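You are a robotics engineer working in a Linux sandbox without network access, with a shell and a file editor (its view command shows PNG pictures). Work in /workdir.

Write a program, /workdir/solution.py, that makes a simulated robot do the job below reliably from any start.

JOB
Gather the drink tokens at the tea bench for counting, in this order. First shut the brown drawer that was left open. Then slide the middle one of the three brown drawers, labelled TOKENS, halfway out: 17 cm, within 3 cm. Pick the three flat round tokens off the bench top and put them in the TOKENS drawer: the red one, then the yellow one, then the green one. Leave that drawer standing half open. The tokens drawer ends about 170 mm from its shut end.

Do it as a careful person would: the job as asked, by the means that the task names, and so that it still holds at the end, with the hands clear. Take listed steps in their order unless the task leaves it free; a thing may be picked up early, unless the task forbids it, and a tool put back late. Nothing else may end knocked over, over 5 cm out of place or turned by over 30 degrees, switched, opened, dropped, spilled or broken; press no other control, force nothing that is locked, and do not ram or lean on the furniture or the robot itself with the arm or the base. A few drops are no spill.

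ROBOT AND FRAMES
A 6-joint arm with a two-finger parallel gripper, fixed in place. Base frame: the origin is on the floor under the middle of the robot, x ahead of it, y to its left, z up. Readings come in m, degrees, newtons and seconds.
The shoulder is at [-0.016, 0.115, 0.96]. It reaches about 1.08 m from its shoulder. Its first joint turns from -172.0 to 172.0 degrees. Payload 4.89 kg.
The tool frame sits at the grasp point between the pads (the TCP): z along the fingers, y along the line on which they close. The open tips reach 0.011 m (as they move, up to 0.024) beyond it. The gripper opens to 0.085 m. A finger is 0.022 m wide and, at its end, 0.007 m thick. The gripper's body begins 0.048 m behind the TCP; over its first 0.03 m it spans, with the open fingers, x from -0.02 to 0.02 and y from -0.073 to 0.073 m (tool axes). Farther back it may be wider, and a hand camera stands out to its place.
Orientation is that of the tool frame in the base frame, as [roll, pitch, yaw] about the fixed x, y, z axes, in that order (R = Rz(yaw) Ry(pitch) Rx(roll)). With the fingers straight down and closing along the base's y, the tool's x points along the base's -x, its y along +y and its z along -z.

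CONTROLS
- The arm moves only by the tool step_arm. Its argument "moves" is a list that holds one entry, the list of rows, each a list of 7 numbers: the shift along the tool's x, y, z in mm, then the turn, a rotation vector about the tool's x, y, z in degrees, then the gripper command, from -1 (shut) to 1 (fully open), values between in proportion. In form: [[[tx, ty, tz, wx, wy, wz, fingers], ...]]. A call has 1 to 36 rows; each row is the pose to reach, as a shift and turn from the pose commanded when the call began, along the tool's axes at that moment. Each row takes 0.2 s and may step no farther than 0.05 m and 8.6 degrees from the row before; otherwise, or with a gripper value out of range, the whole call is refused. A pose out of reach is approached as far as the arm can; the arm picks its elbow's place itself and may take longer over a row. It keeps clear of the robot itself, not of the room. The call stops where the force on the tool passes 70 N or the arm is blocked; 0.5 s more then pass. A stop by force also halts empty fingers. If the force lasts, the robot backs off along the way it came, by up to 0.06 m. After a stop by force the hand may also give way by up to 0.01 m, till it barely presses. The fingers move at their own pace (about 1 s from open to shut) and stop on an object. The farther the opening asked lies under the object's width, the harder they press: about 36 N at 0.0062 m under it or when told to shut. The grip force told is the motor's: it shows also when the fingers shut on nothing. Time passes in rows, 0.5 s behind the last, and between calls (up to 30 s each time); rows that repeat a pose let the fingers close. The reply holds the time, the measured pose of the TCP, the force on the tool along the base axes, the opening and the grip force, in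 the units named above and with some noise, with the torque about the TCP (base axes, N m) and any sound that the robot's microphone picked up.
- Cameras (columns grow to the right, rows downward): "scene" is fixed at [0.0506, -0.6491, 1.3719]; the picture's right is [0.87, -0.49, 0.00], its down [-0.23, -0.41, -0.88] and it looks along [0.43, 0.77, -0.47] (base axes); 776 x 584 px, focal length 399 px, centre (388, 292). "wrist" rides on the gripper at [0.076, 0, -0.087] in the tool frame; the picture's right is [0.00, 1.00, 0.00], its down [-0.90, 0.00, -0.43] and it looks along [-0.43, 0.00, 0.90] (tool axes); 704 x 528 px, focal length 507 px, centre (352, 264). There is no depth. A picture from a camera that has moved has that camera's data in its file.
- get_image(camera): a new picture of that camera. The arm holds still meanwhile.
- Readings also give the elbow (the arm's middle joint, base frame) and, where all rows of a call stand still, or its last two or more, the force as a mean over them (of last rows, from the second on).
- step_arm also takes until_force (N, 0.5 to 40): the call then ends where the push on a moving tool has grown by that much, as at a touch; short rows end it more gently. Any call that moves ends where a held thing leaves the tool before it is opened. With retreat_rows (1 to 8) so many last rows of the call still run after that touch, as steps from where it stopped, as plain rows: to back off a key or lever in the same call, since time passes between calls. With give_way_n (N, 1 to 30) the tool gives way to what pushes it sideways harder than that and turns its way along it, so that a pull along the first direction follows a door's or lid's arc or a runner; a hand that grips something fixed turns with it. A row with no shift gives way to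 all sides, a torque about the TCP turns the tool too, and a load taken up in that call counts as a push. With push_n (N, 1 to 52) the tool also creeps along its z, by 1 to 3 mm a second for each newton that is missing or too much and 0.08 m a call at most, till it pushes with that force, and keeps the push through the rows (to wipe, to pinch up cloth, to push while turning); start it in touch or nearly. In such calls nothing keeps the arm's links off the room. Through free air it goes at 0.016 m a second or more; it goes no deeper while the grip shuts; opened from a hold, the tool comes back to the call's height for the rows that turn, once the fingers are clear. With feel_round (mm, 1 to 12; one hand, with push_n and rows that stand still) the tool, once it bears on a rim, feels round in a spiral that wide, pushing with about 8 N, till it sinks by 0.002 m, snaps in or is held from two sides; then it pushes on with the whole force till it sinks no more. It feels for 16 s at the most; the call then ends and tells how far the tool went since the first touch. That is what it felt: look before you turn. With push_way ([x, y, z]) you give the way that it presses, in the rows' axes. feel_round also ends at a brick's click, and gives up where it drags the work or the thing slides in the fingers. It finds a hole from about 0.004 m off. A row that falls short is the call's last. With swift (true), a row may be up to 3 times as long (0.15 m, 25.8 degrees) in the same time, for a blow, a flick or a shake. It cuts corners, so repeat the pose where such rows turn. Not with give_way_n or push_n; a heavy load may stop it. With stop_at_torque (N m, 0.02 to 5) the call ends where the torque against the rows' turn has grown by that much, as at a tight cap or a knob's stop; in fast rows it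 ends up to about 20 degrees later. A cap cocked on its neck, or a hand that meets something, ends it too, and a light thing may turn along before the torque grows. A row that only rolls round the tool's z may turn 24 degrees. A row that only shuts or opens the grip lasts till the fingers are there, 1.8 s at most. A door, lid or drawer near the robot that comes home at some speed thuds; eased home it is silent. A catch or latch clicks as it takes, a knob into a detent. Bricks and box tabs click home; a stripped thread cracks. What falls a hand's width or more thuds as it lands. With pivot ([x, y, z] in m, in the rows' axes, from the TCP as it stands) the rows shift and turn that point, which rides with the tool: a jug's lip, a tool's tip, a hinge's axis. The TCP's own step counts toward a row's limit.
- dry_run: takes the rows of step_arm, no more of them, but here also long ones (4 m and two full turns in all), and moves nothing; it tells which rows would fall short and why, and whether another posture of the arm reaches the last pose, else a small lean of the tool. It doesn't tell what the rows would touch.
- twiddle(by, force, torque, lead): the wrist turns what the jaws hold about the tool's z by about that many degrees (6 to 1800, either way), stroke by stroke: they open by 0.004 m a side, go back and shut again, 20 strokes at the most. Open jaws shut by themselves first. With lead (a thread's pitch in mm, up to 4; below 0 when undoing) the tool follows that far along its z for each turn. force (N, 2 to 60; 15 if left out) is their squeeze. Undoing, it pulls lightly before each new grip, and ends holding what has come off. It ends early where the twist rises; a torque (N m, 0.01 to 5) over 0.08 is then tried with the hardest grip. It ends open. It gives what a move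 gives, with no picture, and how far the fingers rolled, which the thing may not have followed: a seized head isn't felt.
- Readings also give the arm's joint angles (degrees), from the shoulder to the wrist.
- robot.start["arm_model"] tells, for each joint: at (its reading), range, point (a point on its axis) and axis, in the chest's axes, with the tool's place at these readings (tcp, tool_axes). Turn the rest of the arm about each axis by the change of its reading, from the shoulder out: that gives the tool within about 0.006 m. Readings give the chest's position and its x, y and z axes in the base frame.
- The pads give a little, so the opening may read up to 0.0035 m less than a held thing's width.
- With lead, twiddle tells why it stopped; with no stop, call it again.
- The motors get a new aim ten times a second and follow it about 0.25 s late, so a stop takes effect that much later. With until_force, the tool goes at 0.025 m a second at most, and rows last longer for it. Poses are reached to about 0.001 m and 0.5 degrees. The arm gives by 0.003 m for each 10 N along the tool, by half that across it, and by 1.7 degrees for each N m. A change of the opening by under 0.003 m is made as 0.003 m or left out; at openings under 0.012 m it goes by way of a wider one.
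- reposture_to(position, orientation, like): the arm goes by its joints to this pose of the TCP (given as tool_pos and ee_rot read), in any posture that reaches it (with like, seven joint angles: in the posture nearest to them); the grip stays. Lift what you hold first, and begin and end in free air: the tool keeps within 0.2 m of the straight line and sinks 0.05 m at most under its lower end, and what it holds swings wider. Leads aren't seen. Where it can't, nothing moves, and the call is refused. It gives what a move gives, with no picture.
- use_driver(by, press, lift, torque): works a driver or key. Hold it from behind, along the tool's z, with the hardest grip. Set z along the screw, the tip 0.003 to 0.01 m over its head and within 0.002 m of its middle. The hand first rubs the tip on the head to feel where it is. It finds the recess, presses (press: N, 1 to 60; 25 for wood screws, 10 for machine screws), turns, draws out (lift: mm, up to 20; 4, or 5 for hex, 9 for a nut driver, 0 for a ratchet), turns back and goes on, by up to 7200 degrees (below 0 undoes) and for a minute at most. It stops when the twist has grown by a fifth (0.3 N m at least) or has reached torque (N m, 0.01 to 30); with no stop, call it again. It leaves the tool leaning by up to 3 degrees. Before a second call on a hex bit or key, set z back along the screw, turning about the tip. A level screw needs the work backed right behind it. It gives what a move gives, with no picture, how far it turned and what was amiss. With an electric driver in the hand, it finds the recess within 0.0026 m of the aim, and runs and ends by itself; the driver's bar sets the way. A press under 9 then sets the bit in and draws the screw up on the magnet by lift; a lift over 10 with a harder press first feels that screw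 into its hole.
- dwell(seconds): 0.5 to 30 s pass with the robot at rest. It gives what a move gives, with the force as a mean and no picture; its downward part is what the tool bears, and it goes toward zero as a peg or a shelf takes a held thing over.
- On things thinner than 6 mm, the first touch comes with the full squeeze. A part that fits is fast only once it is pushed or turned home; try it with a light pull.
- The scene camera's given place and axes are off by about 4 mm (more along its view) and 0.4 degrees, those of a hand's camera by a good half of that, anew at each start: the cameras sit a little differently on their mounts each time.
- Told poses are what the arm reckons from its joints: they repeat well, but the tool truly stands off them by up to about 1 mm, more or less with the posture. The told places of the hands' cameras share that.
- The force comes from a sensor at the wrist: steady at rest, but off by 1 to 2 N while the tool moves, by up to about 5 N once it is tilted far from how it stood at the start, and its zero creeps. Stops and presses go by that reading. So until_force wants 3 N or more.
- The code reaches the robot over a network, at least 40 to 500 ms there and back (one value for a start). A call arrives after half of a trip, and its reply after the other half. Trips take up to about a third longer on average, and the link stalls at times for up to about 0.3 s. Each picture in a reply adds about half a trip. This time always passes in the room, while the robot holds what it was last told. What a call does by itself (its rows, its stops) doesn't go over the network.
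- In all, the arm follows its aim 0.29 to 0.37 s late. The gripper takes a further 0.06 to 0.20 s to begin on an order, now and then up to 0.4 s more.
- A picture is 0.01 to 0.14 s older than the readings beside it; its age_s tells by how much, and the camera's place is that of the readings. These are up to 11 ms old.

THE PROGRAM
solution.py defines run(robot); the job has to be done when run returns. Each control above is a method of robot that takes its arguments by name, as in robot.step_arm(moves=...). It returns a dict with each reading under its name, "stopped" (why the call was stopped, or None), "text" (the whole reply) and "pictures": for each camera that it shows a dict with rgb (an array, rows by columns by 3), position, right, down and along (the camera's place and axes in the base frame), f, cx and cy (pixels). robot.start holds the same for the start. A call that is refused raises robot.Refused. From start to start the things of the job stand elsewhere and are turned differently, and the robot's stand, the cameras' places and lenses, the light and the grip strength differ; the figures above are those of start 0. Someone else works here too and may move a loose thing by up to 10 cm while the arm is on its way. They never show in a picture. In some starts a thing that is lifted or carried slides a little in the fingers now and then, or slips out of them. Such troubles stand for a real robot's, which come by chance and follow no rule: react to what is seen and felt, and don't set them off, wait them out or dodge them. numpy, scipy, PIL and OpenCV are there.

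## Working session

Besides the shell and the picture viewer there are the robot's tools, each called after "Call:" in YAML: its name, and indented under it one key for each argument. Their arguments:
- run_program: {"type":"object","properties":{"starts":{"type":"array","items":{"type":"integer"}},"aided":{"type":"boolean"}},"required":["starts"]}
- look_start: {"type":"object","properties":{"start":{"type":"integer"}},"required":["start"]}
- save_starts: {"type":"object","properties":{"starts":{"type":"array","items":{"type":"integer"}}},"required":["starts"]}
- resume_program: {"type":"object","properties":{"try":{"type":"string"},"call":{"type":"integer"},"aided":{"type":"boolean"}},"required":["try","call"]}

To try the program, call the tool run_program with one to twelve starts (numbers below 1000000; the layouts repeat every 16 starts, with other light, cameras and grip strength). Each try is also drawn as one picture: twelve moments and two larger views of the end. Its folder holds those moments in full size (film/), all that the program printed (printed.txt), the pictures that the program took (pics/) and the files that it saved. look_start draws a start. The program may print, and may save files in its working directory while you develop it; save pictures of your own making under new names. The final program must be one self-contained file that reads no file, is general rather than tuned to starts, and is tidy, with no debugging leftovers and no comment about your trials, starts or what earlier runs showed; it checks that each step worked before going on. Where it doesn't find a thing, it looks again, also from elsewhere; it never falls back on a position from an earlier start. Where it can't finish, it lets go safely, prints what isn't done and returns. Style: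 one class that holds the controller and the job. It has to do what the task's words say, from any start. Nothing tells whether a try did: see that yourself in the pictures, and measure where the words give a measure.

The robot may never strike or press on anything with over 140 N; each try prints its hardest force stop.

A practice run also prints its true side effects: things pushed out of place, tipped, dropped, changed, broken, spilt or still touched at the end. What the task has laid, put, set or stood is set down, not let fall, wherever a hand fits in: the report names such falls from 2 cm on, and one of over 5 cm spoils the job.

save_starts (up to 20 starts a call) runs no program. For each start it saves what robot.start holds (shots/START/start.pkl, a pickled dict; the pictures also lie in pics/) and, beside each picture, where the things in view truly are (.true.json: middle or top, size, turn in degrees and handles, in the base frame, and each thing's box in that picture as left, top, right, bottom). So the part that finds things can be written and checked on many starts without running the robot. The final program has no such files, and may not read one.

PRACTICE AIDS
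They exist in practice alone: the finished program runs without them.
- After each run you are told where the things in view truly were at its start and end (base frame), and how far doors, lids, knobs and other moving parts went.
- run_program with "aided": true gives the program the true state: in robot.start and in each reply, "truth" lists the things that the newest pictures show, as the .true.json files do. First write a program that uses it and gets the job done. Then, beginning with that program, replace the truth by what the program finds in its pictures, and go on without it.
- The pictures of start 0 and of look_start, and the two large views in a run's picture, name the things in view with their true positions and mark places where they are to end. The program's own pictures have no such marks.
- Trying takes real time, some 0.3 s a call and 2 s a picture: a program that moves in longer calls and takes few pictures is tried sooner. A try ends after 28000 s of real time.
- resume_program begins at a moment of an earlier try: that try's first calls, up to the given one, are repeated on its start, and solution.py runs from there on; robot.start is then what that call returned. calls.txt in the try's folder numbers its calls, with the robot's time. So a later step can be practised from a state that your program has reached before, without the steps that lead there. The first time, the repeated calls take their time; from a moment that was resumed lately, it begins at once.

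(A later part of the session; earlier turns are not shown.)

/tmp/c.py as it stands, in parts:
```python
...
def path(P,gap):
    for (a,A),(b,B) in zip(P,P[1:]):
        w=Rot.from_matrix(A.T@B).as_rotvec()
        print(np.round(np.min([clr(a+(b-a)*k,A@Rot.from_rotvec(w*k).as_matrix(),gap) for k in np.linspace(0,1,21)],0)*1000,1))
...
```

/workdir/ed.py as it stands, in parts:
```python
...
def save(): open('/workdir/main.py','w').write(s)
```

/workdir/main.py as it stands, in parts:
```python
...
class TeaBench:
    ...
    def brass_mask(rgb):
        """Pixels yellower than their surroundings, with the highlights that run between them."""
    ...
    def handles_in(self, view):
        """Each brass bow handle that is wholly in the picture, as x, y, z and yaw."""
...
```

```bash
cd /workdir; sed -n 421,1100p main.py
```

```text
                if not self.holds_token():
                    return False
                if landed:
                    self.tip_over()
                    return True
            finally:
                self.climb_out(path)
        raise RuntimeError("the hand does not get down into the drawer")

    def tip_over(self):
        """Let go of the standing token and lean it over toward the drawer's front."""
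        self.fingers(LOOSE_GAP + 0.003)
        place, facing = self.pose()
        place[2] = FLOOR_Z + TIP + 0.019
        push = ([0, 0, 0], [-0.006, 0.005, 0], [-0.006, 0.020, 0.004])
        self.feel([(place + way, facing) for way in push], 8, stride=0.005)

    def climb_out(self, path):
        for offset in (0.0, 0.003, -0.003):
            _, y, height = self.pose()[0]
            way = [([x + offset, y, z], facing) for (x, _, z), facing in path[:0:-1] if z > height]
            if not way or not self.feel(way, 8):
                self.rise(SLOT_PATH[0][1])
                return
        raise RuntimeError("the hand is caught in the drawer")

    def shut_on(self, span):
        self.span = span
        self.fingers(0.0)
        return self.holds_token()

    def holds_token(self):
        slack = 0.0015 + 0.1 * self.span
        return self.gap == 0.0 and abs(self.reading["finger_gap"] - self.span) < slack

    def under_fingers(self):
        place, facing = self.pose()
        return np.append((place + TIP * facing[:, 2])[:2], TOKEN_HEIGHT / 2)

    # ---------------------------------------------------------------- seeing

    def look(self):
        """A wrist picture, with its camera given in the bench frame."""
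        view = dict(self.robot.get_image(camera="wrist")["pictures"]["wrist"])
        view["position"] = np.asarray(view["position"]) - self.origin
        for name in ("position", "right", "down", "along"):
            view[name] = np.asarray(view[name]) @ self.axes
        return view

    @staticmethod
    def project(view, points):
        offset = points - view["position"]
        depth = np.maximum(offset @ view["along"], 1e-3)
        return (view["cx"] + view["f"] * (offset @ view["right"]) / depth,
                view["cy"] + view["f"] * (offset @ view["down"]) / depth, depth)

    def top_view(self, view, xs, ys, z):
        """The picture as it falls on a level grid; black where the grid is out of view."""
        u, v, _ = self.project(view, np.stack(np.meshgrid(xs, ys, [z], indexing="ij"), -1)[:, :, 0])
        planes = [ndimage.map_coordinates(view["rgb"][..., k].astype(float), [v - 0.5, u - 0.5], order=1)
                  for k in range(3)]
        return ndimage.gaussian_filter(np.stack(planes, -1), (0.7, 0.7, 0))

    @staticmethod
    def tints(rgb):
        r, g, b = np.moveaxis(rgb, -1, 0)
        return {"red": r - np.maximum(g, b), "yellow": np.minimum(r, g) - b, "green": g - np.maximum(r, b)}

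    def sight_token(self, colour):
        """Note all tokens in a new picture; give the place of this one, or None."""
        found = self.tokens_in(self.look())
        self.tokens.update(found)
        return found.get(colour)

    def tokens_in(self, view):
        """The place of the clearest token-sized disc of each colour on the bench top."""
        xs, ys = BENCH_GRID
        rgb = self.top_view(view, xs, ys, TOKEN_HEIGHT / 2)
        chroma, value = np.ptp(rgb, axis=2), rgb.max(axis=2)
        masks = [chroma > level for level in (12, 20, 32, 45, 65, 90)]
        masks += [chroma > share * (value + 15) for share in (0.2, 0.28, 0.36)]
        masks += [chroma + value > level for level in (130, 170, 210)]
        discs = {}
        for mask in masks:
            labels, _ = ndimage.label(ndimage.binary_fill_holes(mask))
            for label, box in enumerate(ndimage.find_objects(labels), 1):
                if not all(25 < side.stop - side.start < 50 for side in box):
                    continue
                cells = np.argwhere(labels[box] == label) + [box[0].start, box[1].start]
                short, long = 4 * np.sqrt(np.linalg.eigvalsh(np.cov(cells.T)))
                is_disc = 29 < short < 36 and long < 42 and len(cells) > 0.99 * np.pi * short * long / 4
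                place = np.append(cells.mean(axis=0) / 1000 + [xs[0], ys[0]], TOKEN_HEIGHT / 2)
                tints = self.tints(np.log(rgb[tuple(cells.T)].mean(axis=0) + 15))
                colour = max(tints, key=tints.get)
                if is_disc and place[0] > 0 and tints[colour] > 0.08:
                    discs.setdefault(colour, []).append((tints[colour], place))
        found = {}
        for colour, hits in discs.items():
            best = max(hits, key=lambda hit: hit[0])[1]
            found[colour] = np.median([p for _, p in hits if np.linalg.norm(p - best) < 0.01], axis=0)
        return found

    @staticmethod
    def bow_shape(half=0.045, bend=0.012, leg=0.028):
        """Points along the middle of a bow handle, from the middle of its bar."""
        arc = np.linspace(0, np.pi / 2, 9)
        x = np.r_[np.zeros(14), bend * (1 - np.cos(arc)), np.linspace(bend, leg, 8)]
        y = np.r_[np.linspace(0, half - bend, 14), half - bend + bend * np.sin(arc), np.full(8, half)]
        return np.c_[np.r_[x, x], np.r_[y, -y], np.zeros(2 * len(x))]

    @staticmethod
    def brass_mask(rgb):
        """Pixels yellower than their surroundings, with the highlights that run between them."""
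        rgb = ndimage.gaussian_filter(rgb.astype(float), (1, 1, 0)) + 8

        def excess(plane):
            around = ndimage.median_filter(plane[::8, ::8], 11)
            return plane - ndimage.zoom(around, np.divide(plane.shape, around.shape), order=1)

        brass = excess(np.log(rgb[..., 1] / rgb[..., 2])) > 0.22
        shine = (excess(np.log(rgb[..., 1])) > 0.7) & ndimage.binary_dilation(brass, iterations=3)
        return ndimage.binary_fill_holes(ndimage.binary_closing(brass | shine, iterations=3))

    def handles_in(self, view):
        """Each brass bow handle that is wholly in the picture, as x, y, z and yaw."""
        labels, _ = ndimage.label(self.brass_mask(view["rgb"]))
        handles = []
        for label, box in enumerate(ndimage.find_objects(labels), 1):
            large = max(side.stop - side.start for side in box) > 40
            whole = all(5 < side.start and side.stop < size - 5 for side, size in zip(box, labels.shape))
            if large and whole:
                handle = self.fit_handle(view, labels == label)
                if handle is not None:
                    handles.append(handle)
        return handles

    def fit_handle(self, view, blob):
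        """Lay the bow's outline over a blob, and give its place if the two agree."""
        v, u = np.nonzero(ndimage.binary_dilation(blob, iterations=6))
        step = len(u) // 1500 + 1
        inside, u, v = blob[v, u][::step], u[::step] + 0.5, v[::step] + 0.5

        def bow_at(place):
            return self.project(view, place[:3] + self.bow @ self.turn("z", place[3]).T)

        def outline(place):
            bow_u, bow_v, depth = bow_at(place)
            within = view["f"] * BAR_RADIUS / depth - np.hypot(u[:, None] - bow_u, v[:, None] - bow_v)
            return np.clip(0.5 + within.max(axis=1) / 4, 0, 1)

        def size_ratio(place):
            bow_u, bow_v, _ = bow_at(place)
            return abs(np.log((bow_u.var() + bow_v.var()) / (u[inside].var() + v[inside].var()))) / 2

        ray = (view["along"] + (u[inside].mean() - view["cx"]) / view["f"] * view["right"]
               + (v[inside].mean() - view["cy"]) / view["f"] * view["down"])
        guesses = [np.append(view["position"] + depth * ray - self.bow.mean(axis=0), 0.0)
                   for depth in np.geomspace(0.12, 1.0, 45)]
        place = least_squares(lambda p: outline(p) - inside, min(guesses, key=size_ratio),
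                              x_scale=[0.002, 0.002, 0.002, 2], max_nfev=40).x
        covered = outline(place) > 0.5
        overlap = (covered & inside).sum() / (covered | inside).sum()
        return place if overlap > 0.7 and size_ratio(place) < 0.2 and abs(place[3]) < 35 else None

    def sight_handle(self, expected, view=None, within=0.04):
        """The place of the handle nearest to where one is expected; looks again from nearby."""
        start, facing = self.pose()
        for offset in (None, [-0.02, 0, 0.02], [-0.02, 0.03, 0.02], [-0.02, -0.03, 0.04]):
            if offset is not None:
                self.follow([(start + offset, facing)])
            if offset is not None or view is None:
                view = self.look()
            near = [h[:3] for h in self.handles_in(view) if np.linalg.norm(h[:3] - expected) < within]
            if near:
                if offset is not None:
                    self.follow([(start, facing)])
                return min(near, key=lambda handle: np.linalg.norm(handle - expected))
        raise RuntimeError("a drawer's handle was lost from sight")

    @staticmethod
    def handle_row(sightings):
        """The most often seen three handles in an even row, from right to left, or None."""
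        groups = []
        for sighting in sorted(sightings, key=lambda handle: handle[1]):
            group = next((g for g in groups if np.linalg.norm(g[0][:3] - sighting[:3]) < 0.06), None)
            if group is None:
                groups.append([sighting])
            else:
                group.append(sighting)
        for three in sorted(combinations(groups, 3), key=lambda three: -sum(map(len, three))):
            row = np.array([np.median(group, axis=0) for group in three])
            spacing = np.diff(row[:, 1])
            if np.ptp(row[:, 2]) < 0.03 and np.ptp(spacing) < 0.1 and spacing.min() > 0.2:
                return row
        return None

    # ---------------------------------------------------------------- moving

    @staticmethod
    def turn(axis, degrees):
        return Rotation.from_euler(axis, degrees, degrees=True).as_matrix()

    def downward(self, yaw=0.0, lean=0.0):
        """Fingers down, their tips leaning by so many degrees toward the direction yaw."""
        return self.turn("z", yaw) @ self.turn("y", -lean) @ DOWN

    def pose(self):
        facing = Rotation.from_euler("xyz", self.reading["ee_rot"], degrees=True).as_matrix()
        return (np.asarray(self.reading["tool_pos"]) - self.origin) @ self.axes, self.axes.T @ facing

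    def rows(self, poses):
        start, facing = self.pose()
        return [[*((np.asarray(place) - start) @ facing * 1000).tolist(),
                 *Rotation.from_matrix(facing.T @ turned).as_rotvec(degrees=True).tolist(),
                 2 * self.gap / WIDE - 1] for place, turned in poses]

    def in_reach(self, poses):
        return "every row is in reach" in self.robot.dry_run(moves=[self.rows(poses)])["text"]

    def follow(self, poses, stride=0.04, **stops):
        """Go through the poses in steps that rows allow; give why it stopped short, or None."""
        steps, (start, facing) = [], self.pose()
        for place, turned in poses:
            way = np.asarray(place) - start
            swing = Rotation.from_matrix(facing.T @ turned).as_rotvec()
            count = int(max(np.linalg.norm(way) / stride, np.degrees(np.linalg.norm(swing)) / 7)) + 1
            steps += [(start + way * part, facing @ Rotation.from_rotvec(swing * part).as_matrix())
                      for part in np.arange(1, count + 1) / count]
            start, facing = start + way, turned
        for first in range(0, len(steps), 36):
            part = steps[first:first + 36]
            self.reading = self.robot.step_arm(moves=[self.rows(part)], **stops)
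            if self.reading["stopped"] or np.linalg.norm(self.pose()[0] - part[-1][0]) > 0.008:
                break
        return self.reading["stopped"]

    def go(self, poses, gap=None, stride=0.04):
        """Move through free air. Only the loss of a held token may end the move early."""
        held = self.holds_token()
        self.gap = self.gap if gap is None else gap
        stopped = self.follow(poses, stride)
        if held and not self.holds_token():
            return
        if not stopped and np.linalg.norm(self.pose()[0] - poses[-1][0]) > 0.003:
            stopped = self.follow(poses[-1:], stride)
        if stopped or np.linalg.norm(self.pose()[0] - poses[-1][0]) > 0.02:
            raise RuntimeError(f"the arm did not get where it was sent ({stopped or 'out of reach'})")

    def shift(self, way, stride=0.04):
        place, facing = self.pose()
        self.go([(place + way, facing)], stride=stride)

    def rise(self, height):
        if height - self.pose()[0][2] > 0.003:
            self.shift((height - self.pose()[0][2]) * UP)

    def feel(self, poses, force, stride=0.01):
        """Move slowly through the poses; tell whether something stopped the hand on the way."""
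        return bool(self.follow(poses, stride, until_force=force))

    def feel_along(self, way, force, stride):
        place, facing = self.pose()
        return self.feel([(place + way, facing)], force, stride)

    def fingers(self, gap, rows=1, **options):
        self.gap = gap
        self.reading = self.robot.step_arm(moves=[self.rows([self.pose()] * rows)], **options)


def run(robot):
    TeaBench(robot).do_job()
```

```bash
cd /workdir; ls runs | tail -30; ls runs/017_start37; cat dbg.py; cut -c1-190 runs/017_start37/log.txt | head -230
```

```text
011_start23
011_start24
011_start25
011_start26
011_start27
011_start31
012_start20
013_start20
013_start24
013_start25
014_start17
014_start2
014_start25
014_start26
014_start27
014_start7
015_start17
016_start17
017_start32
017_start33
017_start34
017_start35
017_start36
017_start37
017_start40
017_start42
017_start44
017_start45
017_start46
017_start47
calls.txt
film
film.png
log.txt
pics
printed.txt
solution.py


import sys as _sys
class _Spy:
    def __init__(self, robot):
        self._r = robot; self.start = robot.start; self.Refused = robot.Refused; self.f = open('log.txt', 'w'); self.job = None
    def who(self):
        n = []; f = _sys._getframe(2)
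        while f and f.f_code.co_name not in ('do_job', 'run'):
            if f.f_code.co_name not in ('follow', 'go', 'feel', 'feel_along', 'look', '<lambda>', 'shift'): n.append(f.f_code.co_name)
            f = f.f_back
        return '<'.join(n[:3])
    def w(self, *a): print(*a, file=self.f, flush=True)
    def step_arm(self, moves, **k):
        r = self._r.step_arm(moves=moves, **k)
        p = (np.array(r['tool_pos']) - self.job.origin) @ self.job.axes
        self.w(f"{r['clock']:6.1f}", self.who(), len(moves[0]), k or '', np.round(p * 1000, 1).tolist(), r['ee_rot'], 'F', r['force'], 'gap', r['finger_gap'], (r['stopped'] or '')[:48], *[l for l in r['text'].split('\n') if 'sound' in l or 'hear' in l or 'thud' in l])
        return r
    def dry_run(self, moves):
        r = self._r.dry_run(moves=moves)
        if 'every row is in reach' not in r['text']: self.w('       dry', self.who(), r['text'][:200].replace('\n', ' '))
        return r
    def get_image(self, camera):
        r = self._r.get_image(camera=camera); self.w('       pic', self.who(), r.get('taken')); return r
class Logged(TeaBench):
    def sight_token(self, colour):
        r = super().sight_token(colour); self.robot.w('         token', colour, None if r is None else np.round(r[:2] * 1000, 1).tolist(), None if r is None else np.round((self.origin + self.axes @ r), 4).tolist()); return r
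    def sight_handle(self, *a, **k):
        r = super().sight_handle(*a, **k); self.robot.w('         handle', np.round(r * 1000, 1).tolist()); return r
    def view_drawer(self, side=0.0):
        super().view_drawer(side); self.robot.w('         opening', round(self.opening, 4), 'bias', self.opening_bias, 'origin', np.round(self.origin, 4).tolist(), 'yaw', round(np.degrees(np.arcsin(self.axes[1, 0])), 2), 'lane', round(self.free_lane(), 3))
    def has_gained(self, before, after):
        new = ndimage.binary_opening((after > 0.06) & (ndimage.maximum_filter(before, 5) < after / 4), iterations=2)
        self.robot.w('         gain', int(new.sum()), round(float(np.median(after[new])), 2) if new.any() else 0)
        return super().has_gained(before, after)
def run(robot):
    spy = _Spy(robot); spy.job = Logged(spy); spy.job.do_job()
   2.7 find_drawers 8  [369.6, 300.3, 1099.6] [-179.7, 20.2, 180.0] F [0.6, -0.8, -0.1] gap 0.0853 
       pic find_drawers 
   5.4 find_drawers 5  [370.5, 129.5, 1098.8] [179.5, 19.7, -180.0] F [0.1, -0.3, -0.1] gap 0.0853 
       pic find_drawers 
   8.1 find_drawers 5  [370.2, -40.6, 1101.0] [-179.9, 20.2, -179.7] F [0.4, -0.5, -0.2] gap 0.0853 
       pic find_drawers 
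  10.8 find_drawers 5  [369.1, -210.2, 1100.9] [-179.8, 20.0, 164.8] F [0.4, -0.7, 0.2] gap 0.0853 
       pic find_drawers 
  13.6 find_drawers 5  [369.4, -379.9, 1099.7] [179.7, 20.0, 164.7] F [0.7, -1.0, -1.0] gap 0.0853 
       pic find_drawers 
  16.4 find_drawers 4  [400.7, -498.9, 1159.8] [-179.7, 11.9, 160.2] F [-0.7, 0.6, 0.1] gap 0.0853 
       pic find_drawers 
  19.4 find_drawers 6  [399.3, -279.8, 1159.9] [-180.0, 12.2, 170.0] F [0.0, -0.1, -0.5] gap 0.0853 
       pic find_drawers 
  22.2 find_drawers 5  [400.2, -100.3, 1160.7] [-179.9, 11.9, -179.9] F [0.2, -0.3, 0.6] gap 0.0853 
       pic find_drawers 
  25.6 find_drawers 8  [400.0, 200.9, 1161.0] [-179.9, 12.0, 180.0] F [0.2, -0.6, -0.5] gap 0.0853 
       pic find_drawers 
  29.0 find_drawers 7  [400.0, 449.5, 1161.4] [-180.0, 12.2, -170.0] F [0.0, -0.5, -0.4] gap 0.0853 
       pic find_drawers 
  34.5 approach_handle<shut_open_drawer 19  [-211.8, 452.7, -103.2] [128.1, -0.1, 90.4] F [0.3, -2.1, -1.5] gap 0.0325 
       pic sight_handle<sight_handle<approach_handle 
         handle [-139.9, 451.5, -154.1]
  39.3 grip_handle<shut_open_drawer 9 {'until_force': 10} [-145.2, 452.2, -149.0] [128.2, 0.0, 90.4] F [-0.1, -1.6, -0.6] gap 0.0325 
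  42.1 fingers<grip_handle<shut_open_drawer 6 {'give_way_n': 4} [-145.5, 452.0, -149.7] [128.2, 0.1, 90.6] F [-1.7, -1.4, -0.3] gap 0.0096 
  45.2 slide<shut_open_drawer 11  [-20.6, 451.1, -149.4] [128.4, 0.2, 90.5] F [-2.8, 0.7, -1.2] gap 0.0096 
  48.5 shut_open_drawer 17 {'until_force': 20} [4.3, 451.0, -149.7] [128.8, 0.2, 90.6] F [-2.4, -2.2, -1.1] gap 0.0096 stopped in row 13: the force on the tool changed
  50.0 fingers<leave_handle<shut_open_drawer 1  [4.2, 451.0, -148.6] [128.1, -0.1, 90.6] F [-0.2, -2.4, -1.5] gap 0.0325 
  51.5 leave_handle<shut_open_drawer 3  [-60.0, 450.6, -98.9] [128.1, -0.1, 90.6] F [0.2, -2.7, -1.0] gap 0.0325 
       pic sight_handle<sight_handle<shut_open_drawer 
         handle [9.5, 449.9, -154.2]
  53.8 rise<approach_handle<open_tokens_drawer 4  [-59.9, 451.2, 50.9] [128.2, -0.1, 90.6] F [1.1, -2.3, -1.1] gap 0.0325 
  58.5 approach_handle<open_tokens_drawer 18  [-53.5, -45.3, -110.8] [123.7, -17.9, 114.8] F [-0.7, -0.2, 0.1] gap 0.0325 
       pic sight_handle<sight_handle<approach_handle 
         handle [7.0, -0.9, -154.2]
  60.5 feel_front<open_tokens_drawer 2  [-17.5, -19.7, -136.5] [124.2, -18.2, 114.6] F [0.3, 0.4, -0.1] gap 0.0325 
  64.1 feel_front<open_tokens_drawer 19 {'until_force': 5} [5.9, -2.7, -155.5] [124.5, -17.8, 114.0] F [-0.8, -0.6, 0.0] gap 0.0325 stopped in row 14: the force on the tool changed
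  65.2 grip_handle<adjust_opening<open_tokens_drawer 1 {'until_force': 10} [4.3, -4.8, -153.0] [123.8, -17.8, 114.7] F [-0.1, 0.0, -0.2] gap 0.0325 
  67.9 fingers<grip_handle<adjust_opening 6 {'give_way_n': 4} [4.3, -4.8, -153.2] [123.9, -17.6, 114.9] F [-0.9, 0.3, -0.5] gap 0.0096 
  72.0 slide<adjust_opening<open_tokens_drawer 16  [-183.4, -4.3, -153.3] [123.9, -17.5, 114.8] F [2.0, -4.8, -0.6] gap 0.0096 
  74.3 fingers<leave_handle<adjust_opening 1  [-183.5, -4.3, -153.3] [123.9, -17.5, 114.8] F [0.2, -0.8, -0.6] gap 0.0325 
  75.8 leave_handle<adjust_opening<open_tokens_drawer 3  [-239.8, -45.2, -109.1] [123.7, -17.8, 114.7] F [0.7, 0.0, -0.7] gap 0.0325 
  77.9 rise<view_drawer<view_drawer 5  [-239.0, -44.8, 59.7] [123.8, -17.8, 114.8] F [-0.7, 0.7, -0.8] gap 0.0325 
  81.6 view_drawer<view_drawer<open_tokens_drawer 14  [-79.8, 0.0, 99.8] [-179.9, -10.1, -179.9] F [-0.7, -0.1, -0.6] gap 0.0853 
       pic view_drawer<view_drawer<open_tokens_drawer 
         handle [-178.0, -0.7, -160.1]
         opening 0.1877 bias -0.00033063002345662396 origin [0.6403, -0.1777, 0.9197] yaw 0.06 lane 0.094
  84.3 find_token<pick<stow 4  [-0.0, -1.1, 210.6] [179.8, 4.7, 180.0] F [-0.5, -0.3, -0.3] gap 0.0853 
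       pic sight_token<sight_token<find_token 
         token red [126.0, 183.4] [0.7661, 0.0058, 0.9217]
  87.3 find_token<pick<stow 6  [76.6, 184.0, 120.9] [-179.9, 0.4, -179.8] F [0.1, -0.1, 0.3] gap 0.0853 
       pic sight_token<sight_token<find_token 
         token red [125.4, 180.7] [0.7655, 0.0032, 0.9217]
  89.8 pick<stow 3  [124.9, 179.7, 41.0] [179.8, 0.0, -179.8] F [0.6, 0.3, 0.4] gap 0.0524 
       pic sight_token<sight_token<pick 
         token red None None
  91.5 rise<find_token<pick 1  [124.9, 179.8, 59.9] [179.9, 0.1, -179.8] F [0.1, -0.5, 0.5] gap 0.0524 
  93.0 find_token<pick<stow 2  [75.6, 180.6, 120.8] [-179.9, -0.2, -179.3] F [-0.7, -0.7, 0.0] gap 0.0853 
       pic sight_token<sight_token<find_token 
         token red None None
  96.0 find_token<pick<stow 6  [-0.6, 0.7, 210.7] [180.0, 5.0, 179.9] F [0.3, -0.5, -0.1] gap 0.0853 
       pic sight_token<sight_token<find_token 
         token red None None
  98.8 find_token<pick<stow 5  [0.6, 200.4, 209.6] [-179.7, 4.9, 179.9] F [0.4, -0.2, 0.4] gap 0.0853 
       pic sight_token<sight_token<find_token 
         token red [169.3, 263.5] [0.8093, 0.0859, 0.9217]
 101.3 find_token<pick<stow 4  [119.8, 258.7, 121.2] [179.8, 0.2, -174.0] F [0.2, 0.3, -0.2] gap 0.0853 
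       pic sight_token<sight_token<find_token 
         token red [168.1, 262.5] [0.8082, 0.0849, 0.9217]
 103.8 pick<stow 3  [167.5, 262.4, 41.8] [179.7, 0.1, -174.0] F [0.1, 0.1, 0.3] gap 0.0524 
       pic sight_token<sight_token<pick 
         token red [167.2, 262.5] [0.8073, 0.085, 0.9217]
 105.4 pinch<pick<stow 1  [167.6, 262.6, 32.5] [-179.8, -0.1, -174.0] F [0.0, -0.4, 0.4] gap 0.0524 
 108.0 pinch<pick<stow 12 {'until_force': 4} [167.3, 262.5, 20.8] [-179.9, -0.1, -174.0] F [0.6, 0.2, 0.8] gap 0.0524 stopped in row 9: the force on the tool changed 
       pic sight_token<sight_token<pinch 
         token red [167.4, 262.3] [0.8075, 0.0847, 0.9217]
 109.8 pinch<pick<stow 1  [167.1, 262.4, 22.4] [-179.8, -0.1, -174.0] F [0.5, 0.1, 0.4] gap 0.0524 
 111.5 fingers<shut_on<pinch 1  [167.1, 262.7, 24.1] [180.0, 0.1, -174.0] F [0.4, 0.9, 3.2] gap 0.0316 
 113.0 pinch<pick<stow 3  [167.0, 262.6, 34.6] [-179.9, 0.0, -174.0] F [-0.1, -0.2, -0.4] gap 0.0316 
 116.5 lay_over_edge<regrip<stow 13  [45.9, 94.4, 36.2] [179.8, -0.4, -89.9] F [0.1, 0.2, 0.3] gap 0.0316 
 118.8 lay_over_edge<regrip<stow 7  [6.1, 95.5, 27.8] [179.9, 0.0, -89.5] F [0.0, -0.4, -0.2] gap 0.0316 
 120.5 lay_on_bench<lay_over_edge<regrip 16 {'until_force': 4} [6.0, 95.7, 24.2] [179.9, 0.0, -89.5] F [-0.2, -0.4, 1.3] gap 0.0316 stopped in row 5: the force on the tool changed 
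 121.6 lay_on_bench<lay_over_edge<regrip 1  [6.0, 95.9, 25.1] [179.9, 0.0, -89.5] F [0.0, 0.0, 0.7] gap 0.0316 
 123.1 fingers<lay_on_bench<lay_over_edge 1  [6.0, 95.9, 25.0] [-180.0, 0.4, -89.9] F [-0.1, 0.2, 0.8] gap 0.0521 
 124.2 rise<take_by_faces<regrip 1  [6.0, 95.5, 44.9] [-179.9, 0.4, -89.9] F [-0.3, -0.1, -0.6] gap 0.0521 
 127.7 take_by_faces<regrip<stow 12  [-39.0, 94.7, 9.9] [-100.2, -0.3, -89.8] F [0.0, -4.1, -1.2] gap 0.0239 
 129.4 take_by_faces<regrip<stow 4 {'until_force': 5} [-24.3, 94.6, 9.3] [-100.1, 0.2, -89.8] F [-0.2, -3.0, -1.3] gap 0.0239 
 131.1 fingers<shut_on<take_by_faces 1  [-23.3, 94.4, 9.7] [-100.0, 0.2, -89.8] F [0.1, -3.5, -0.8] gap 0.004 
 134.6 take_by_faces<regrip<stow 13  [44.2, 95.2, 51.0] [-179.7, -0.2, -89.9] F [-0.6, 0.0, -0.1] gap 0.004 
 136.4 deepen_grip<regrip<stow 13 {'until_force': 3} [44.5, 95.0, 47.0] [-179.6, -0.1, -89.9] F [0.0, -0.1, 0.6] gap 0.004 stopped in row 5: the force on the tool changed 
 138.1 fingers<deepen_grip<regrip 1  [44.4, 95.0, 47.0] [-179.6, -0.1, -89.9] F [-0.4, 0.1, 0.5] gap 0.0099 
 139.8 deepen_grip<regrip<stow 4  [44.5, 94.9, 27.5] [-179.7, -0.1, -89.9] F [0.3, -0.3, 0.5] gap 0.0099 
 141.4 fingers<shut_on<deepen_grip 1  [44.5, 94.9, 27.5] [-179.7, -0.1, -89.9] F [0.3, -0.1, 0.4] gap 0.004 
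 142.5 rise<set_down<stow 1  [44.5, 95.1, 42.3] [-179.6, -0.1, -89.9] F [-0.5, 0.2, -0.2] gap 0.004 
 145.4 set_down<stow 10  [-81.2, 94.8, -59.4] [172.4, -5.4, -124.7] F [0.2, 0.0, 0.3] gap 0.004 
 149.1 set_down<stow 8 {'until_force': 5} [-74.1, 94.1, -130.4] [172.6, -5.0, -124.7] F [-0.7, 0.3, 0.4] gap 0.004 
 153.0 set_down<stow 17 {'until_force': 3} [-73.6, 94.2, -168.1] [172.6, -5.0, -124.7] F [-0.3, 0.6, 0.4] gap 0.004 stopped in row 15: the force on the tool changed
 154.5 fingers<tip_over<set_down 1  [-73.6, 94.2, -168.1] [172.6, -5.0, -124.7] F [-0.5, 0.6, -0.2] gap 0.0121 
 157.4 tip_over<set_down<stow 10 {'until_force': 8} [-79.7, 114.2, -148.3] [172.6, -5.0, -124.7] F [-0.6, 0.1, -0.1] gap 0.0121 
 161.9 climb_out<set_down<stow 10 {'until_force': 8} [-81.4, 114.7, -60.3] [172.6, -4.9, -124.7] F [-0.4, 0.1, 0.2] gap 0.0121 
 163.4 rise<climb_out<set_down 3  [-81.2, 114.9, 42.1] [172.7, -4.9, -124.7] F [-0.6, 0.0, 0.2] gap 0.0121 
 164.5 rise<view_drawer<view_drawer 1  [-81.1, 114.7, 60.0] [172.7, -4.9, -124.7] F [-0.2, 0.4, -0.1] gap 0.0121 
 167.0 view_drawer<view_drawer<stow 8  [-79.4, 0.3, 100.2] [-179.8, -10.1, -179.9] F [-0.3, 0.4, -0.5] gap 0.0853 
       pic view_drawer<view_drawer<stow 
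         handle [-178.1, -1.0, -161.0]
         opening 0.1877 bias -0.00033063002345662396 origin [0.6403, -0.1777, 0.9193] yaw 0.06 lane 0.033
         gain 847 0.26
 169.3 find_token<pick<stow 3  [-1.3, 11.0, 121.0] [179.8, -0.2, 165.4] F [-0.3, 0.0, 0.0] gap 0.0853 
       pic sight_token<sight_token<find_token 
         token yellow [46.3, -1.1] [0.6866, -0.1788, 0.9213]
 171.7 pick<stow 3  [45.7, -0.9, 41.5] [-179.7, 0.0, 165.5] F [-0.2, -0.1, 0.3] gap 0.0521 
       pic sight_token<sight_token<pick 
         token yellow [45.4, -1.4] [0.6858, -0.179, 0.9213]
 173.4 pinch<pick<stow 1  [45.6, -1.3, 32.6] [179.8, 0.2, 165.5] F [0.4, -0.2, 1.3] gap 0.0521 
 176.0 pinch<pick<stow 12 {'until_force': 4} [45.3, -1.8, 21.2] [179.9, 0.2, 165.5] F [-0.4, 0.2, 1.3] gap 0.0521 stopped in row 9: the force on the tool changed 
       pic sight_token<sight_token<pinch 
         token yellow [45.8, -1.1] [0.6862, -0.1788, 0.9213]
 177.7 pinch<pick<stow 1  [45.3, -1.7, 22.4] [179.8, 0.2, 165.5] F [-0.6, 0.0, 0.5] gap 0.0521 
 179.4 fingers<shut_on<pinch 1  [45.5, -1.8, 24.2] [180.0, 0.2, 165.5] F [-1.6, -0.7, 4.4] gap 0.0313 
 180.9 pinch<pick<stow 3  [45.3, -1.7, 34.6] [179.9, 0.2, 165.5] F [0.1, -0.1, 0.2] gap 0.0313 
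 184.8 lay_over_edge<regrip<stow 15  [45.1, 35.4, 36.1] [179.9, 0.1, -90.3] F [-0.3, 0.5, 0.0] gap 0.0313 
 187.2 lay_over_edge<regrip<stow 7  [5.9, 34.6, 27.7] [179.9, 0.2, -89.8] F [0.2, 0.2, 1.1] gap 0.0313 
 188.8 lay_on_bench<lay_over_edge<regrip 16 {'until_force': 4} [5.8, 34.5, 24.1] [179.9, 0.2, -89.8] F [0.2, -0.7, 0.9] gap 0.0313 stopped in row 5: the force on the tool changed 
 189.9 lay_on_bench<lay_over_edge<regrip 1  [5.9, 34.6, 25.3] [179.9, 0.2, -89.8] F [-0.1, -0.3, 0.6] gap 0.0313 
 191.7 fingers<lay_on_bench<lay_over_edge 1  [5.9, 34.6, 25.3] [179.9, 0.2, -89.8] F [-0.3, -0.4, 0.6] gap 0.0521 
 192.8 rise<take_by_faces<regrip 1  [5.8, 34.6, 45.0] [179.9, 0.2, -89.8] F [0.5, -0.6, -0.3] gap 0.0521 
 196.2 take_by_faces<regrip<stow 12  [-38.8, 35.2, 9.7] [-100.1, -0.1, -89.9] F [0.0, -3.7, -1.7] gap 0.0239 
 197.9 take_by_faces<regrip<stow 4 {'until_force': 5} [-23.8, 35.2, 9.3] [-100.1, 0.0, -89.9] F [-0.1, -3.4, -1.8] gap 0.0239 
 199.6 fingers<shut_on<take_by_faces 1  [-23.9, 35.0, 9.2] [-99.7, -0.1, -89.9] F [0.5, -4.1, -0.8] gap 0.004 
 203.1 take_by_faces<regrip<stow 13  [45.6, 35.0, 51.3] [179.9, -0.1, -89.9] F [-0.3, -0.1, -0.6] gap 0.004 
 204.8 deepen_grip<regrip<stow 13 {'until_force': 3} [45.2, 35.1, 47.1] [180.0, -0.1, -90.0] F [-0.1, 0.3, 0.6] gap 0.004 stopped in row 4: the force on the tool changed 
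 206.6 fingers<deepen_grip<regrip 1  [45.1, 35.1, 47.2] [180.0, -0.1, -90.0] F [-0.6, 0.2, 0.2] gap 0.0099 
 208.3 deepen_grip<regrip<stow 4  [45.5, 34.7, 27.5] [180.0, -0.1, -90.0] F [-0.8, -0.1, 0.1] gap 0.0099 
 209.8 fingers<shut_on<deepen_grip 1  [45.4, 34.8, 27.6] [180.0, -0.1, -90.0] F [-0.8, 0.0, 0.4] gap 0.004 
 210.9 rise<set_down<stow 1  [45.1, 35.0, 41.8] [180.0, -0.1, -90.0] F [-0.3, -0.1, 0.0] gap 0.004 
 213.8 set_down<stow 10  [-80.9, 32.3, -59.8] [172.4, -5.2, -124.6] F [-0.4, 0.5, 1.1] gap 0.004 
 217.5 set_down<stow 8 {'until_force': 5} [-74.2, 33.4, -130.0] [172.7, -5.1, -124.6] F [-0.3, 0.4, 0.2] gap 0.004 
 221.3 set_down<stow 17 {'until_force': 3} [-74.0, 33.3, -167.8] [172.7, -5.1, -124.6] F [0.0, 0.0, 1.2] gap 0.004 stopped in row 15: the force on the tool changed
 222.6 fingers<tip_over<set_down 1  [-74.0, 33.3, -167.8] [172.7, -5.1, -124.6] F [-0.1, 0.1, 0.7] gap 0.0121 
 225.5 tip_over<set_down<stow 10 {'until_force': 8} [-80.2, 54.1, -148.7] [172.7, -5.1, -124.6] F [0.2, 0.0, 0.0] gap 0.0121 
 230.0 climb_out<set_down<stow 10 {'until_force': 8} [-81.1, 53.4, -60.0] [172.7, -5.1, -124.6] F [0.2, -0.4, 0.0] gap 0.0121 
 231.5 rise<climb_out<set_down 3  [-80.9, 53.6, 42.4] [172.8, -5.1, -124.6] F [-0.2, -0.3, 0.0] gap 0.0121 
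 232.7 rise<view_drawer<view_drawer 1  [-81.1, 53.6, 59.5] [172.7, -5.1, -124.6] F [-0.5, -0.6, 0.0] gap 0.0121 
 235.2 view_drawer<view_drawer<stow 8  [-79.4, -0.1, 100.4] [180.0, -10.3, -179.8] F [-0.4, 0.3, -0.4] gap 0.0853 
       pic view_drawer<view_drawer<stow 
         handle [-177.9, -0.4, -160.3]
         opening 0.1875 bias -0.00033063002345662396 origin [0.6403, -0.1777, 0.9193] yaw 0.06 lane -0.076
         gain 897 0.39
 238.0 find_token<pick<stow 5  [-8.7, -164.2, 120.7] [179.8, 0.0, 151.5] F [-0.2, 0.1, -1.0] gap 0.0853 
       pic sight_token<sight_token<find_token 
         token green [35.2, -186.6] [0.6758, -0.3643, 0.9213]
 240.4 pick<stow 3  [34.8, -186.6, 41.5] [179.9, 0.0, 151.6] F [-0.8, 0.2, 0.6] gap 0.0524 
       pic sight_token<sight_token<pick 
         token green [33.9, -186.1] [0.6745, -0.3638, 0.9213]
 242.1 pinch<pick<stow 1  [33.7, -186.3, 32.8] [179.9, 0.2, 151.6] F [0.2, -0.6, 0.1] gap 0.0524 
 244.7 pinch<pick<stow 12 {'until_force': 4} [33.8, -186.0, 21.1] [179.9, 0.1, 151.6] F [0.3, -0.4, 0.5] gap 0.0524 stopped in row 9: the force on the tool changed 
       pic sight_token<sight_token<pinch 
         token green [34.1, -186.0] [0.6746, -0.3636, 0.9213]
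 246.4 pinch<pick<stow 1  [33.8, -186.0, 22.2] [179.9, 0.1, 151.6] F [-0.4, -0.6, -0.1] gap 0.0524 
 248.1 fingers<shut_on<pinch 1  [34.0, -185.4, 24.2] [-179.9, 0.2, 151.6] F [0.0, 0.6, 3.6] gap 0.0313 
 249.6 pinch<pick<stow 3  [33.9, -185.8, 34.1] [-179.8, 0.2, 151.6] F [-0.1, 0.2, -0.1] gap 0.0313 
 253.9 lay_over_edge<regrip<stow 17  [44.5, -74.8, 36.2] [180.0, -0.1, -89.8] F [0.0, -0.5, 0.5] gap 0.0313 
 256.2 lay_over_edge<regrip<stow 7  [6.4, -75.2, 27.8] [-179.9, -0.1, -89.9] F [0.5, -0.3, -0.2] gap 0.0313 
 258.0 lay_on_bench<lay_over_edge<regrip 16 {'until_force': 4} [6.4, -75.3, 24.3] [-179.9, 0.0, -89.9] F [0.1, -0.6, 0.0] gap 0.0313 stopped in row 5: the force on the tool changed 
 259.1 lay_on_bench<lay_over_edge<regrip 1  [6.5, -75.4, 25.2] [-179.9, -0.1, -89.9] F [-0.4, -0.9, -0.1] gap 0.0313 
 260.6 fingers<lay_on_bench<lay_over_edge 1  [6.5, -75.4, 25.2] [-179.9, 0.0, -89.9] F [0.0, -0.7, 0.0] gap 0.0521 
 261.7 rise<take_by_faces<regrip 1  [6.3, -75.2, 44.8] [-179.9, -0.1, -89.9] F [-0.8, 0.0, -0.3] gap 0.0521 
 265.0 take_by_faces<regrip<stow 12  [-39.5, -74.7, 10.4] [-100.5, 0.3, -90.1] F [-0.2, -3.8, -2.1] gap 0.0239 
 266.7 take_by_faces<regrip<stow 4 {'until_force': 5} [-23.0, -75.1, 9.1] [-99.5, 0.0, -90.0] F [-0.5, -3.7, -2.2] gap 0.0239 
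 268.4 fingers<shut_on<take_by_faces 1  [-23.1, -75.2, 9.3] [-99.4, 0.0, -90.0] F [-1.1, -3.8, -1.2] gap 0.004 
 272.0 take_by_faces<regrip<stow 13  [44.8, -74.7, 50.7] [179.8, 0.0, -89.9] F [0.0, 0.4, -0.3] gap 0.004 
 273.8 deepen_grip<regrip<stow 13 {'until_force': 3} [45.3, -74.8, 46.8] [179.8, 0.0, -89.9] F [0.1, 0.0, 0.2] gap 0.004 stopped in row 5: the force on the tool changed 
 275.6 fingers<deepen_grip<regrip 1  [45.3, -74.8, 46.8] [179.8, 0.0, -89.9] F [0.0, 0.3, -0.1] gap 0.0099 
 277.3 deepen_grip<regrip<stow 4  [45.1, -74.7, 27.7] [179.8, 0.0, -89.9] F [0.0, 0.0, 0.0] gap 0.0099 
 278.8 fingers<shut_on<deepen_grip 1  [45.1, -74.7, 27.7] [179.8, 0.0, -89.9] F [0.0, 0.0, 0.3] gap 0.004 
 279.9 rise<set_down<stow 1  [45.2, -74.9, 41.6] [179.8, 0.0, -89.9] F [-0.2, 1.3, -0.2] gap 0.004 
 282.8 set_down<stow 10  [-81.0, -76.3, -59.3] [172.5, -5.3, -124.4] F [-0.1, -0.7, -0.2] gap 0.004 
 286.6 set_down<stow 8 {'until_force': 5} [-73.6, -75.8, -130.1] [172.5, -5.3, -124.4] F [-0.1, 0.5, -0.2] gap 0.004 
 290.4 set_down<stow 17 {'until_force': 3} [-73.6, -75.9, -167.8] [172.5, -5.3, -124.4] F [-0.4, 0.0, 0.2] gap 0.004 stopped in row 15: the force on the tool changed
 292.4 fingers<tip_over<set_down 1  [-73.7, -75.9, -167.7] [172.5, -5.3, -124.4] F [-0.2, 0.3, 0.2] gap 0.0121 
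 295.3 tip_over<set_down<stow 10 {'until_force': 8} [-80.1, -56.1, -148.4] [172.5, -5.3, -124.4] F [-0.5, -0.7, -0.1] gap 0.0121 
 299.8 climb_out<set_down<stow 10 {'until_force': 8} [-80.9, -56.8, -59.9] [173.0, -5.1, -125.0] F [-0.2, 0.5, -0.4] gap 0.0121 
 301.3 rise<climb_out<set_down 3  [-81.0, -56.4, 41.6] [172.8, -4.8, -124.9] F [0.5, -0.3, -0.7] gap 0.0121 
 302.4 rise<view_drawer<view_drawer 1  [-81.1, -56.5, 60.1] [172.7, -4.8, -124.9] F [-0.5, 0.0, 0.1] gap 0.0121 
 304.9 view_drawer<view_drawer<stow 8  [-80.0, -0.2, 100.3] [-180.0, -10.1, -179.8] F [-0.7, -0.4, 0.5] gap 0.0849 
       pic view_drawer<view_drawer<stow 
         handle [-177.9, -0.7, -162.0]
         opening 0.1876 bias -0.00033063002345662396 origin [0.6403, -0.1777, 0.9192] yaw 0.06 lane -0.021
         gain 713 0.15
 307.1 rise 3  [-80.9, -0.1, 199.5] [179.9, -10.1, -179.8] F [-0.3, 0.5, -0.6] gap 0.0849 
```

```bash
cd /workdir; ls runs/017_start37/pics | head -30; cat sheet.py; python3 sheet.py /tmp/s37.png 4 400 $(ls runs/017_start37/pics/*wrist*.png | head -12)
```

```text
000_scene.json
000_scene.png
000_wrist.json
000_wrist.png
003_wrist.json
003_wrist.png
007_wrist.json
007_wrist.png
010_wrist.json
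010_wrist.png
014_wrist.json
014_wrist.png
017_wrist.json
017_wrist.png
021_wrist.json
021_wrist.png
024_wrist.json
024_wrist.png
028_wrist.json
028_wrist.png
031_wrist.json
031_wrist.png
035_wrist.json
035_wrist.png
039_wrist.json
039_wrist.png
048_wrist.json
048_wrist.png
053_wrist.json
053_wrist.png
import sys,glob
from PIL import Image, ImageDraw
import numpy as np
out=sys.argv[1]; cols=int(sys.argv[2]); w=int(sys.argv[3]); files=sys.argv[4:]
h=w*3//4; rows=(len(files)+cols-1)//cols
im=Image.new('RGB',(w*cols,h*rows))
for i,f in enumerate(files):
    a=Image.open(f).convert('RGB').resize((w,h),Image.LANCZOS); ImageDraw.Draw(a).text((3,3),f[-30:],fill=(0,255,255))
    im.paste(a,((i%cols)*w,(i//cols)*h))
im.save(out)
```

View /tmp/s37.png

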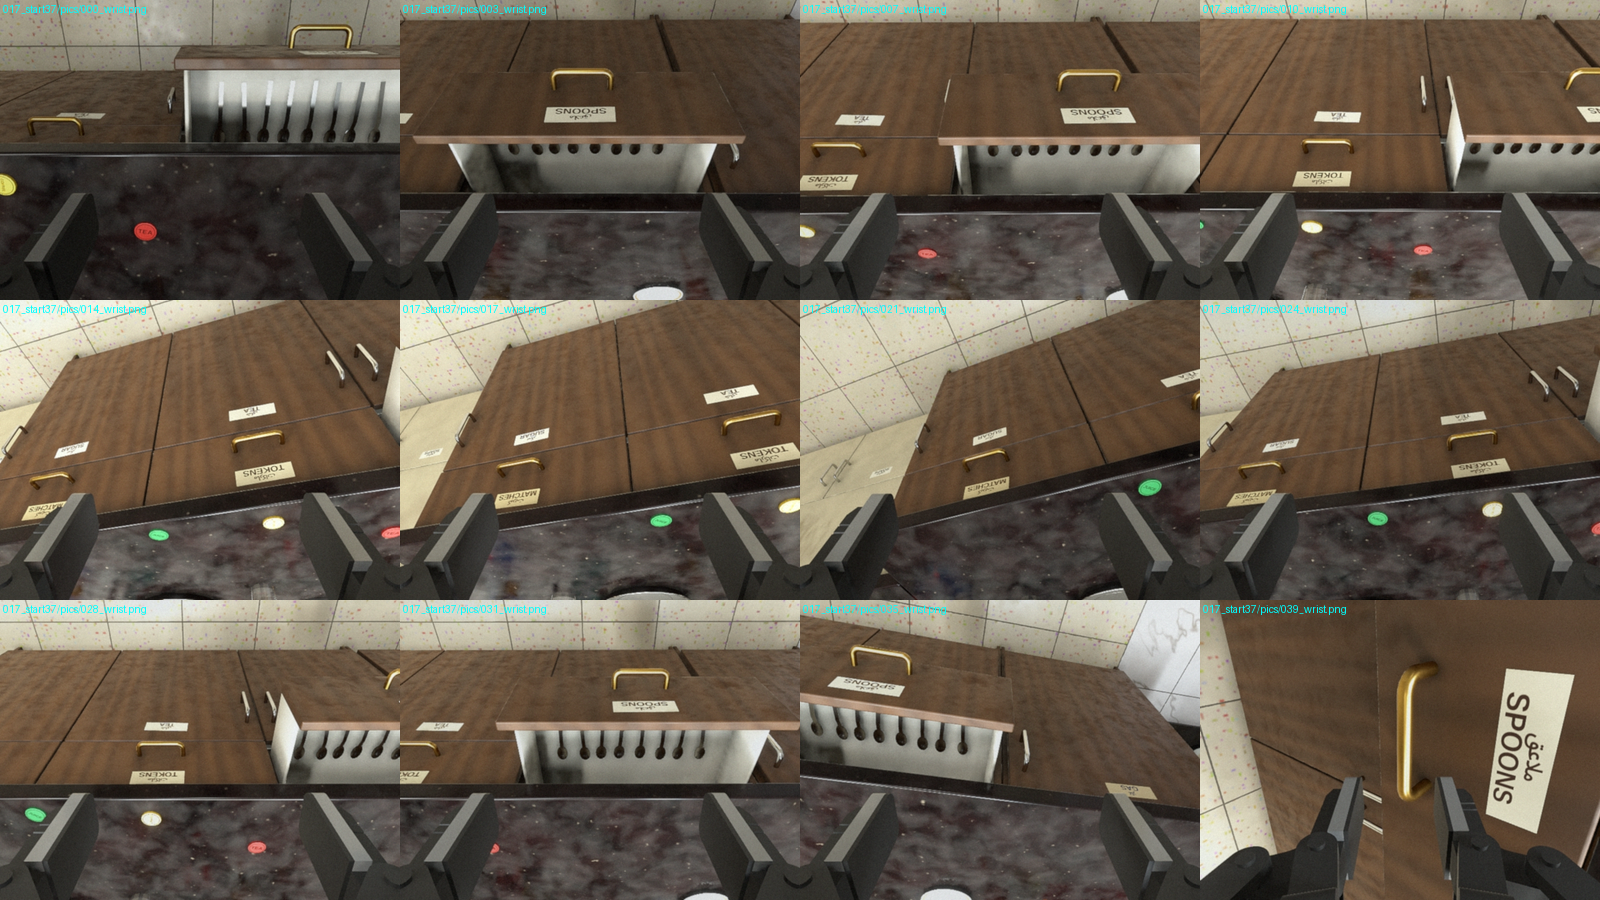

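```bash
cd /workdir; cat runs/017_start37/pics/017_wrist.json | head -c 700; echo; cat > /tmp/chk.py <<'E'
import sys, json, glob, numpy as np
sys.path.insert(0,'/workdir')
from PIL import Image
import main
from scipy import ndimage
class R: start={}
def load(f):
    j=json.load(open(f[:-4]+'.json'))
    v={k:(np.array(j[k]) if isinstance(j[k],list) else j[k]) for k in j}
    v['rgb']=np.array(Image.open(f).convert('RGB')); return v
if __name__=='__main__':
    t=main.TeaBench(R())
    for f in sys.argv[1:]:
        v=load(f)
        print(f, [np.round(h,3).tolist() for h in t.handles_in(v)])
E
python3 /tmp/chk.py $(ls runs/017_start37/pics/*wrist*.png | head -11 | tail -10)
```

```text
{"position": [0.2727, -0.3522, 1.1554], "right": [0.2621, 0.965, 0.0052], "down": [0.6748, -0.1871, 0.7139], "along": [0.6899, -0.1836, -0.7002], "f": 507.0, "cx": 352.0, "cy": 264.0, "age_s": 0.104}
runs/017_start37/pics/003_wrist.png [[0.502, 0.272, 0.758, 0.452]]
runs/017_start37/pics/007_wrist.png [[0.501, 0.274, 0.76, -0.322], [0.653, -0.18, 0.761, 0.943]]
runs/017_start37/pics/010_wrist.png [[0.656, -0.181, 0.754, -0.07]]
runs/017_start37/pics/014_wrist.png [[0.653, -0.177, 0.758, -1.091]]
runs/017_start37/pics/017_wrist.png [[0.654, -0.176, 0.758, 0.168]]
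runs/017_start37/pics/021_wrist.png [[0.657, -0.631, 0.759, 2.438]]
runs/017_start37/pics/024_wrist.png [[0.654, -0.176, 0.76, 0.452]]
runs/017_start37/pics/028_wrist.png []
runs/017_start37/pics/031_wrist.png [[0.501, 0.274, 0.757, -0.111]]
runs/017_start37/pics/035_wrist.png []
```

```bash
cd /workdir; cat > /tmp/chk2.py <<'E'
import sys; sys.path.insert(0,'/tmp')
from chk import *
t=main.TeaBench(R())
ims=[]
for f in sys.argv[1:]:
    v=load(f); m=t.brass_mask(v['rgb'])
    a=v['rgb'].copy(); e=m&~ndimage.binary_erosion(m); a[e]=[0,255,255]; ims.append(a)
rows=[np.hstack(ims[i:i+2]) for i in range(0,len(ims),2)]
Image.fromarray(np.vstack(rows)).save('/tmp/m.png')
E
p=runs/017_start37/pics; python3 /tmp/chk2.py $p/014_wrist.png $p/017_wrist.png $p/028_wrist.png $p/024_wrist.png
```

```text
(no output)
```

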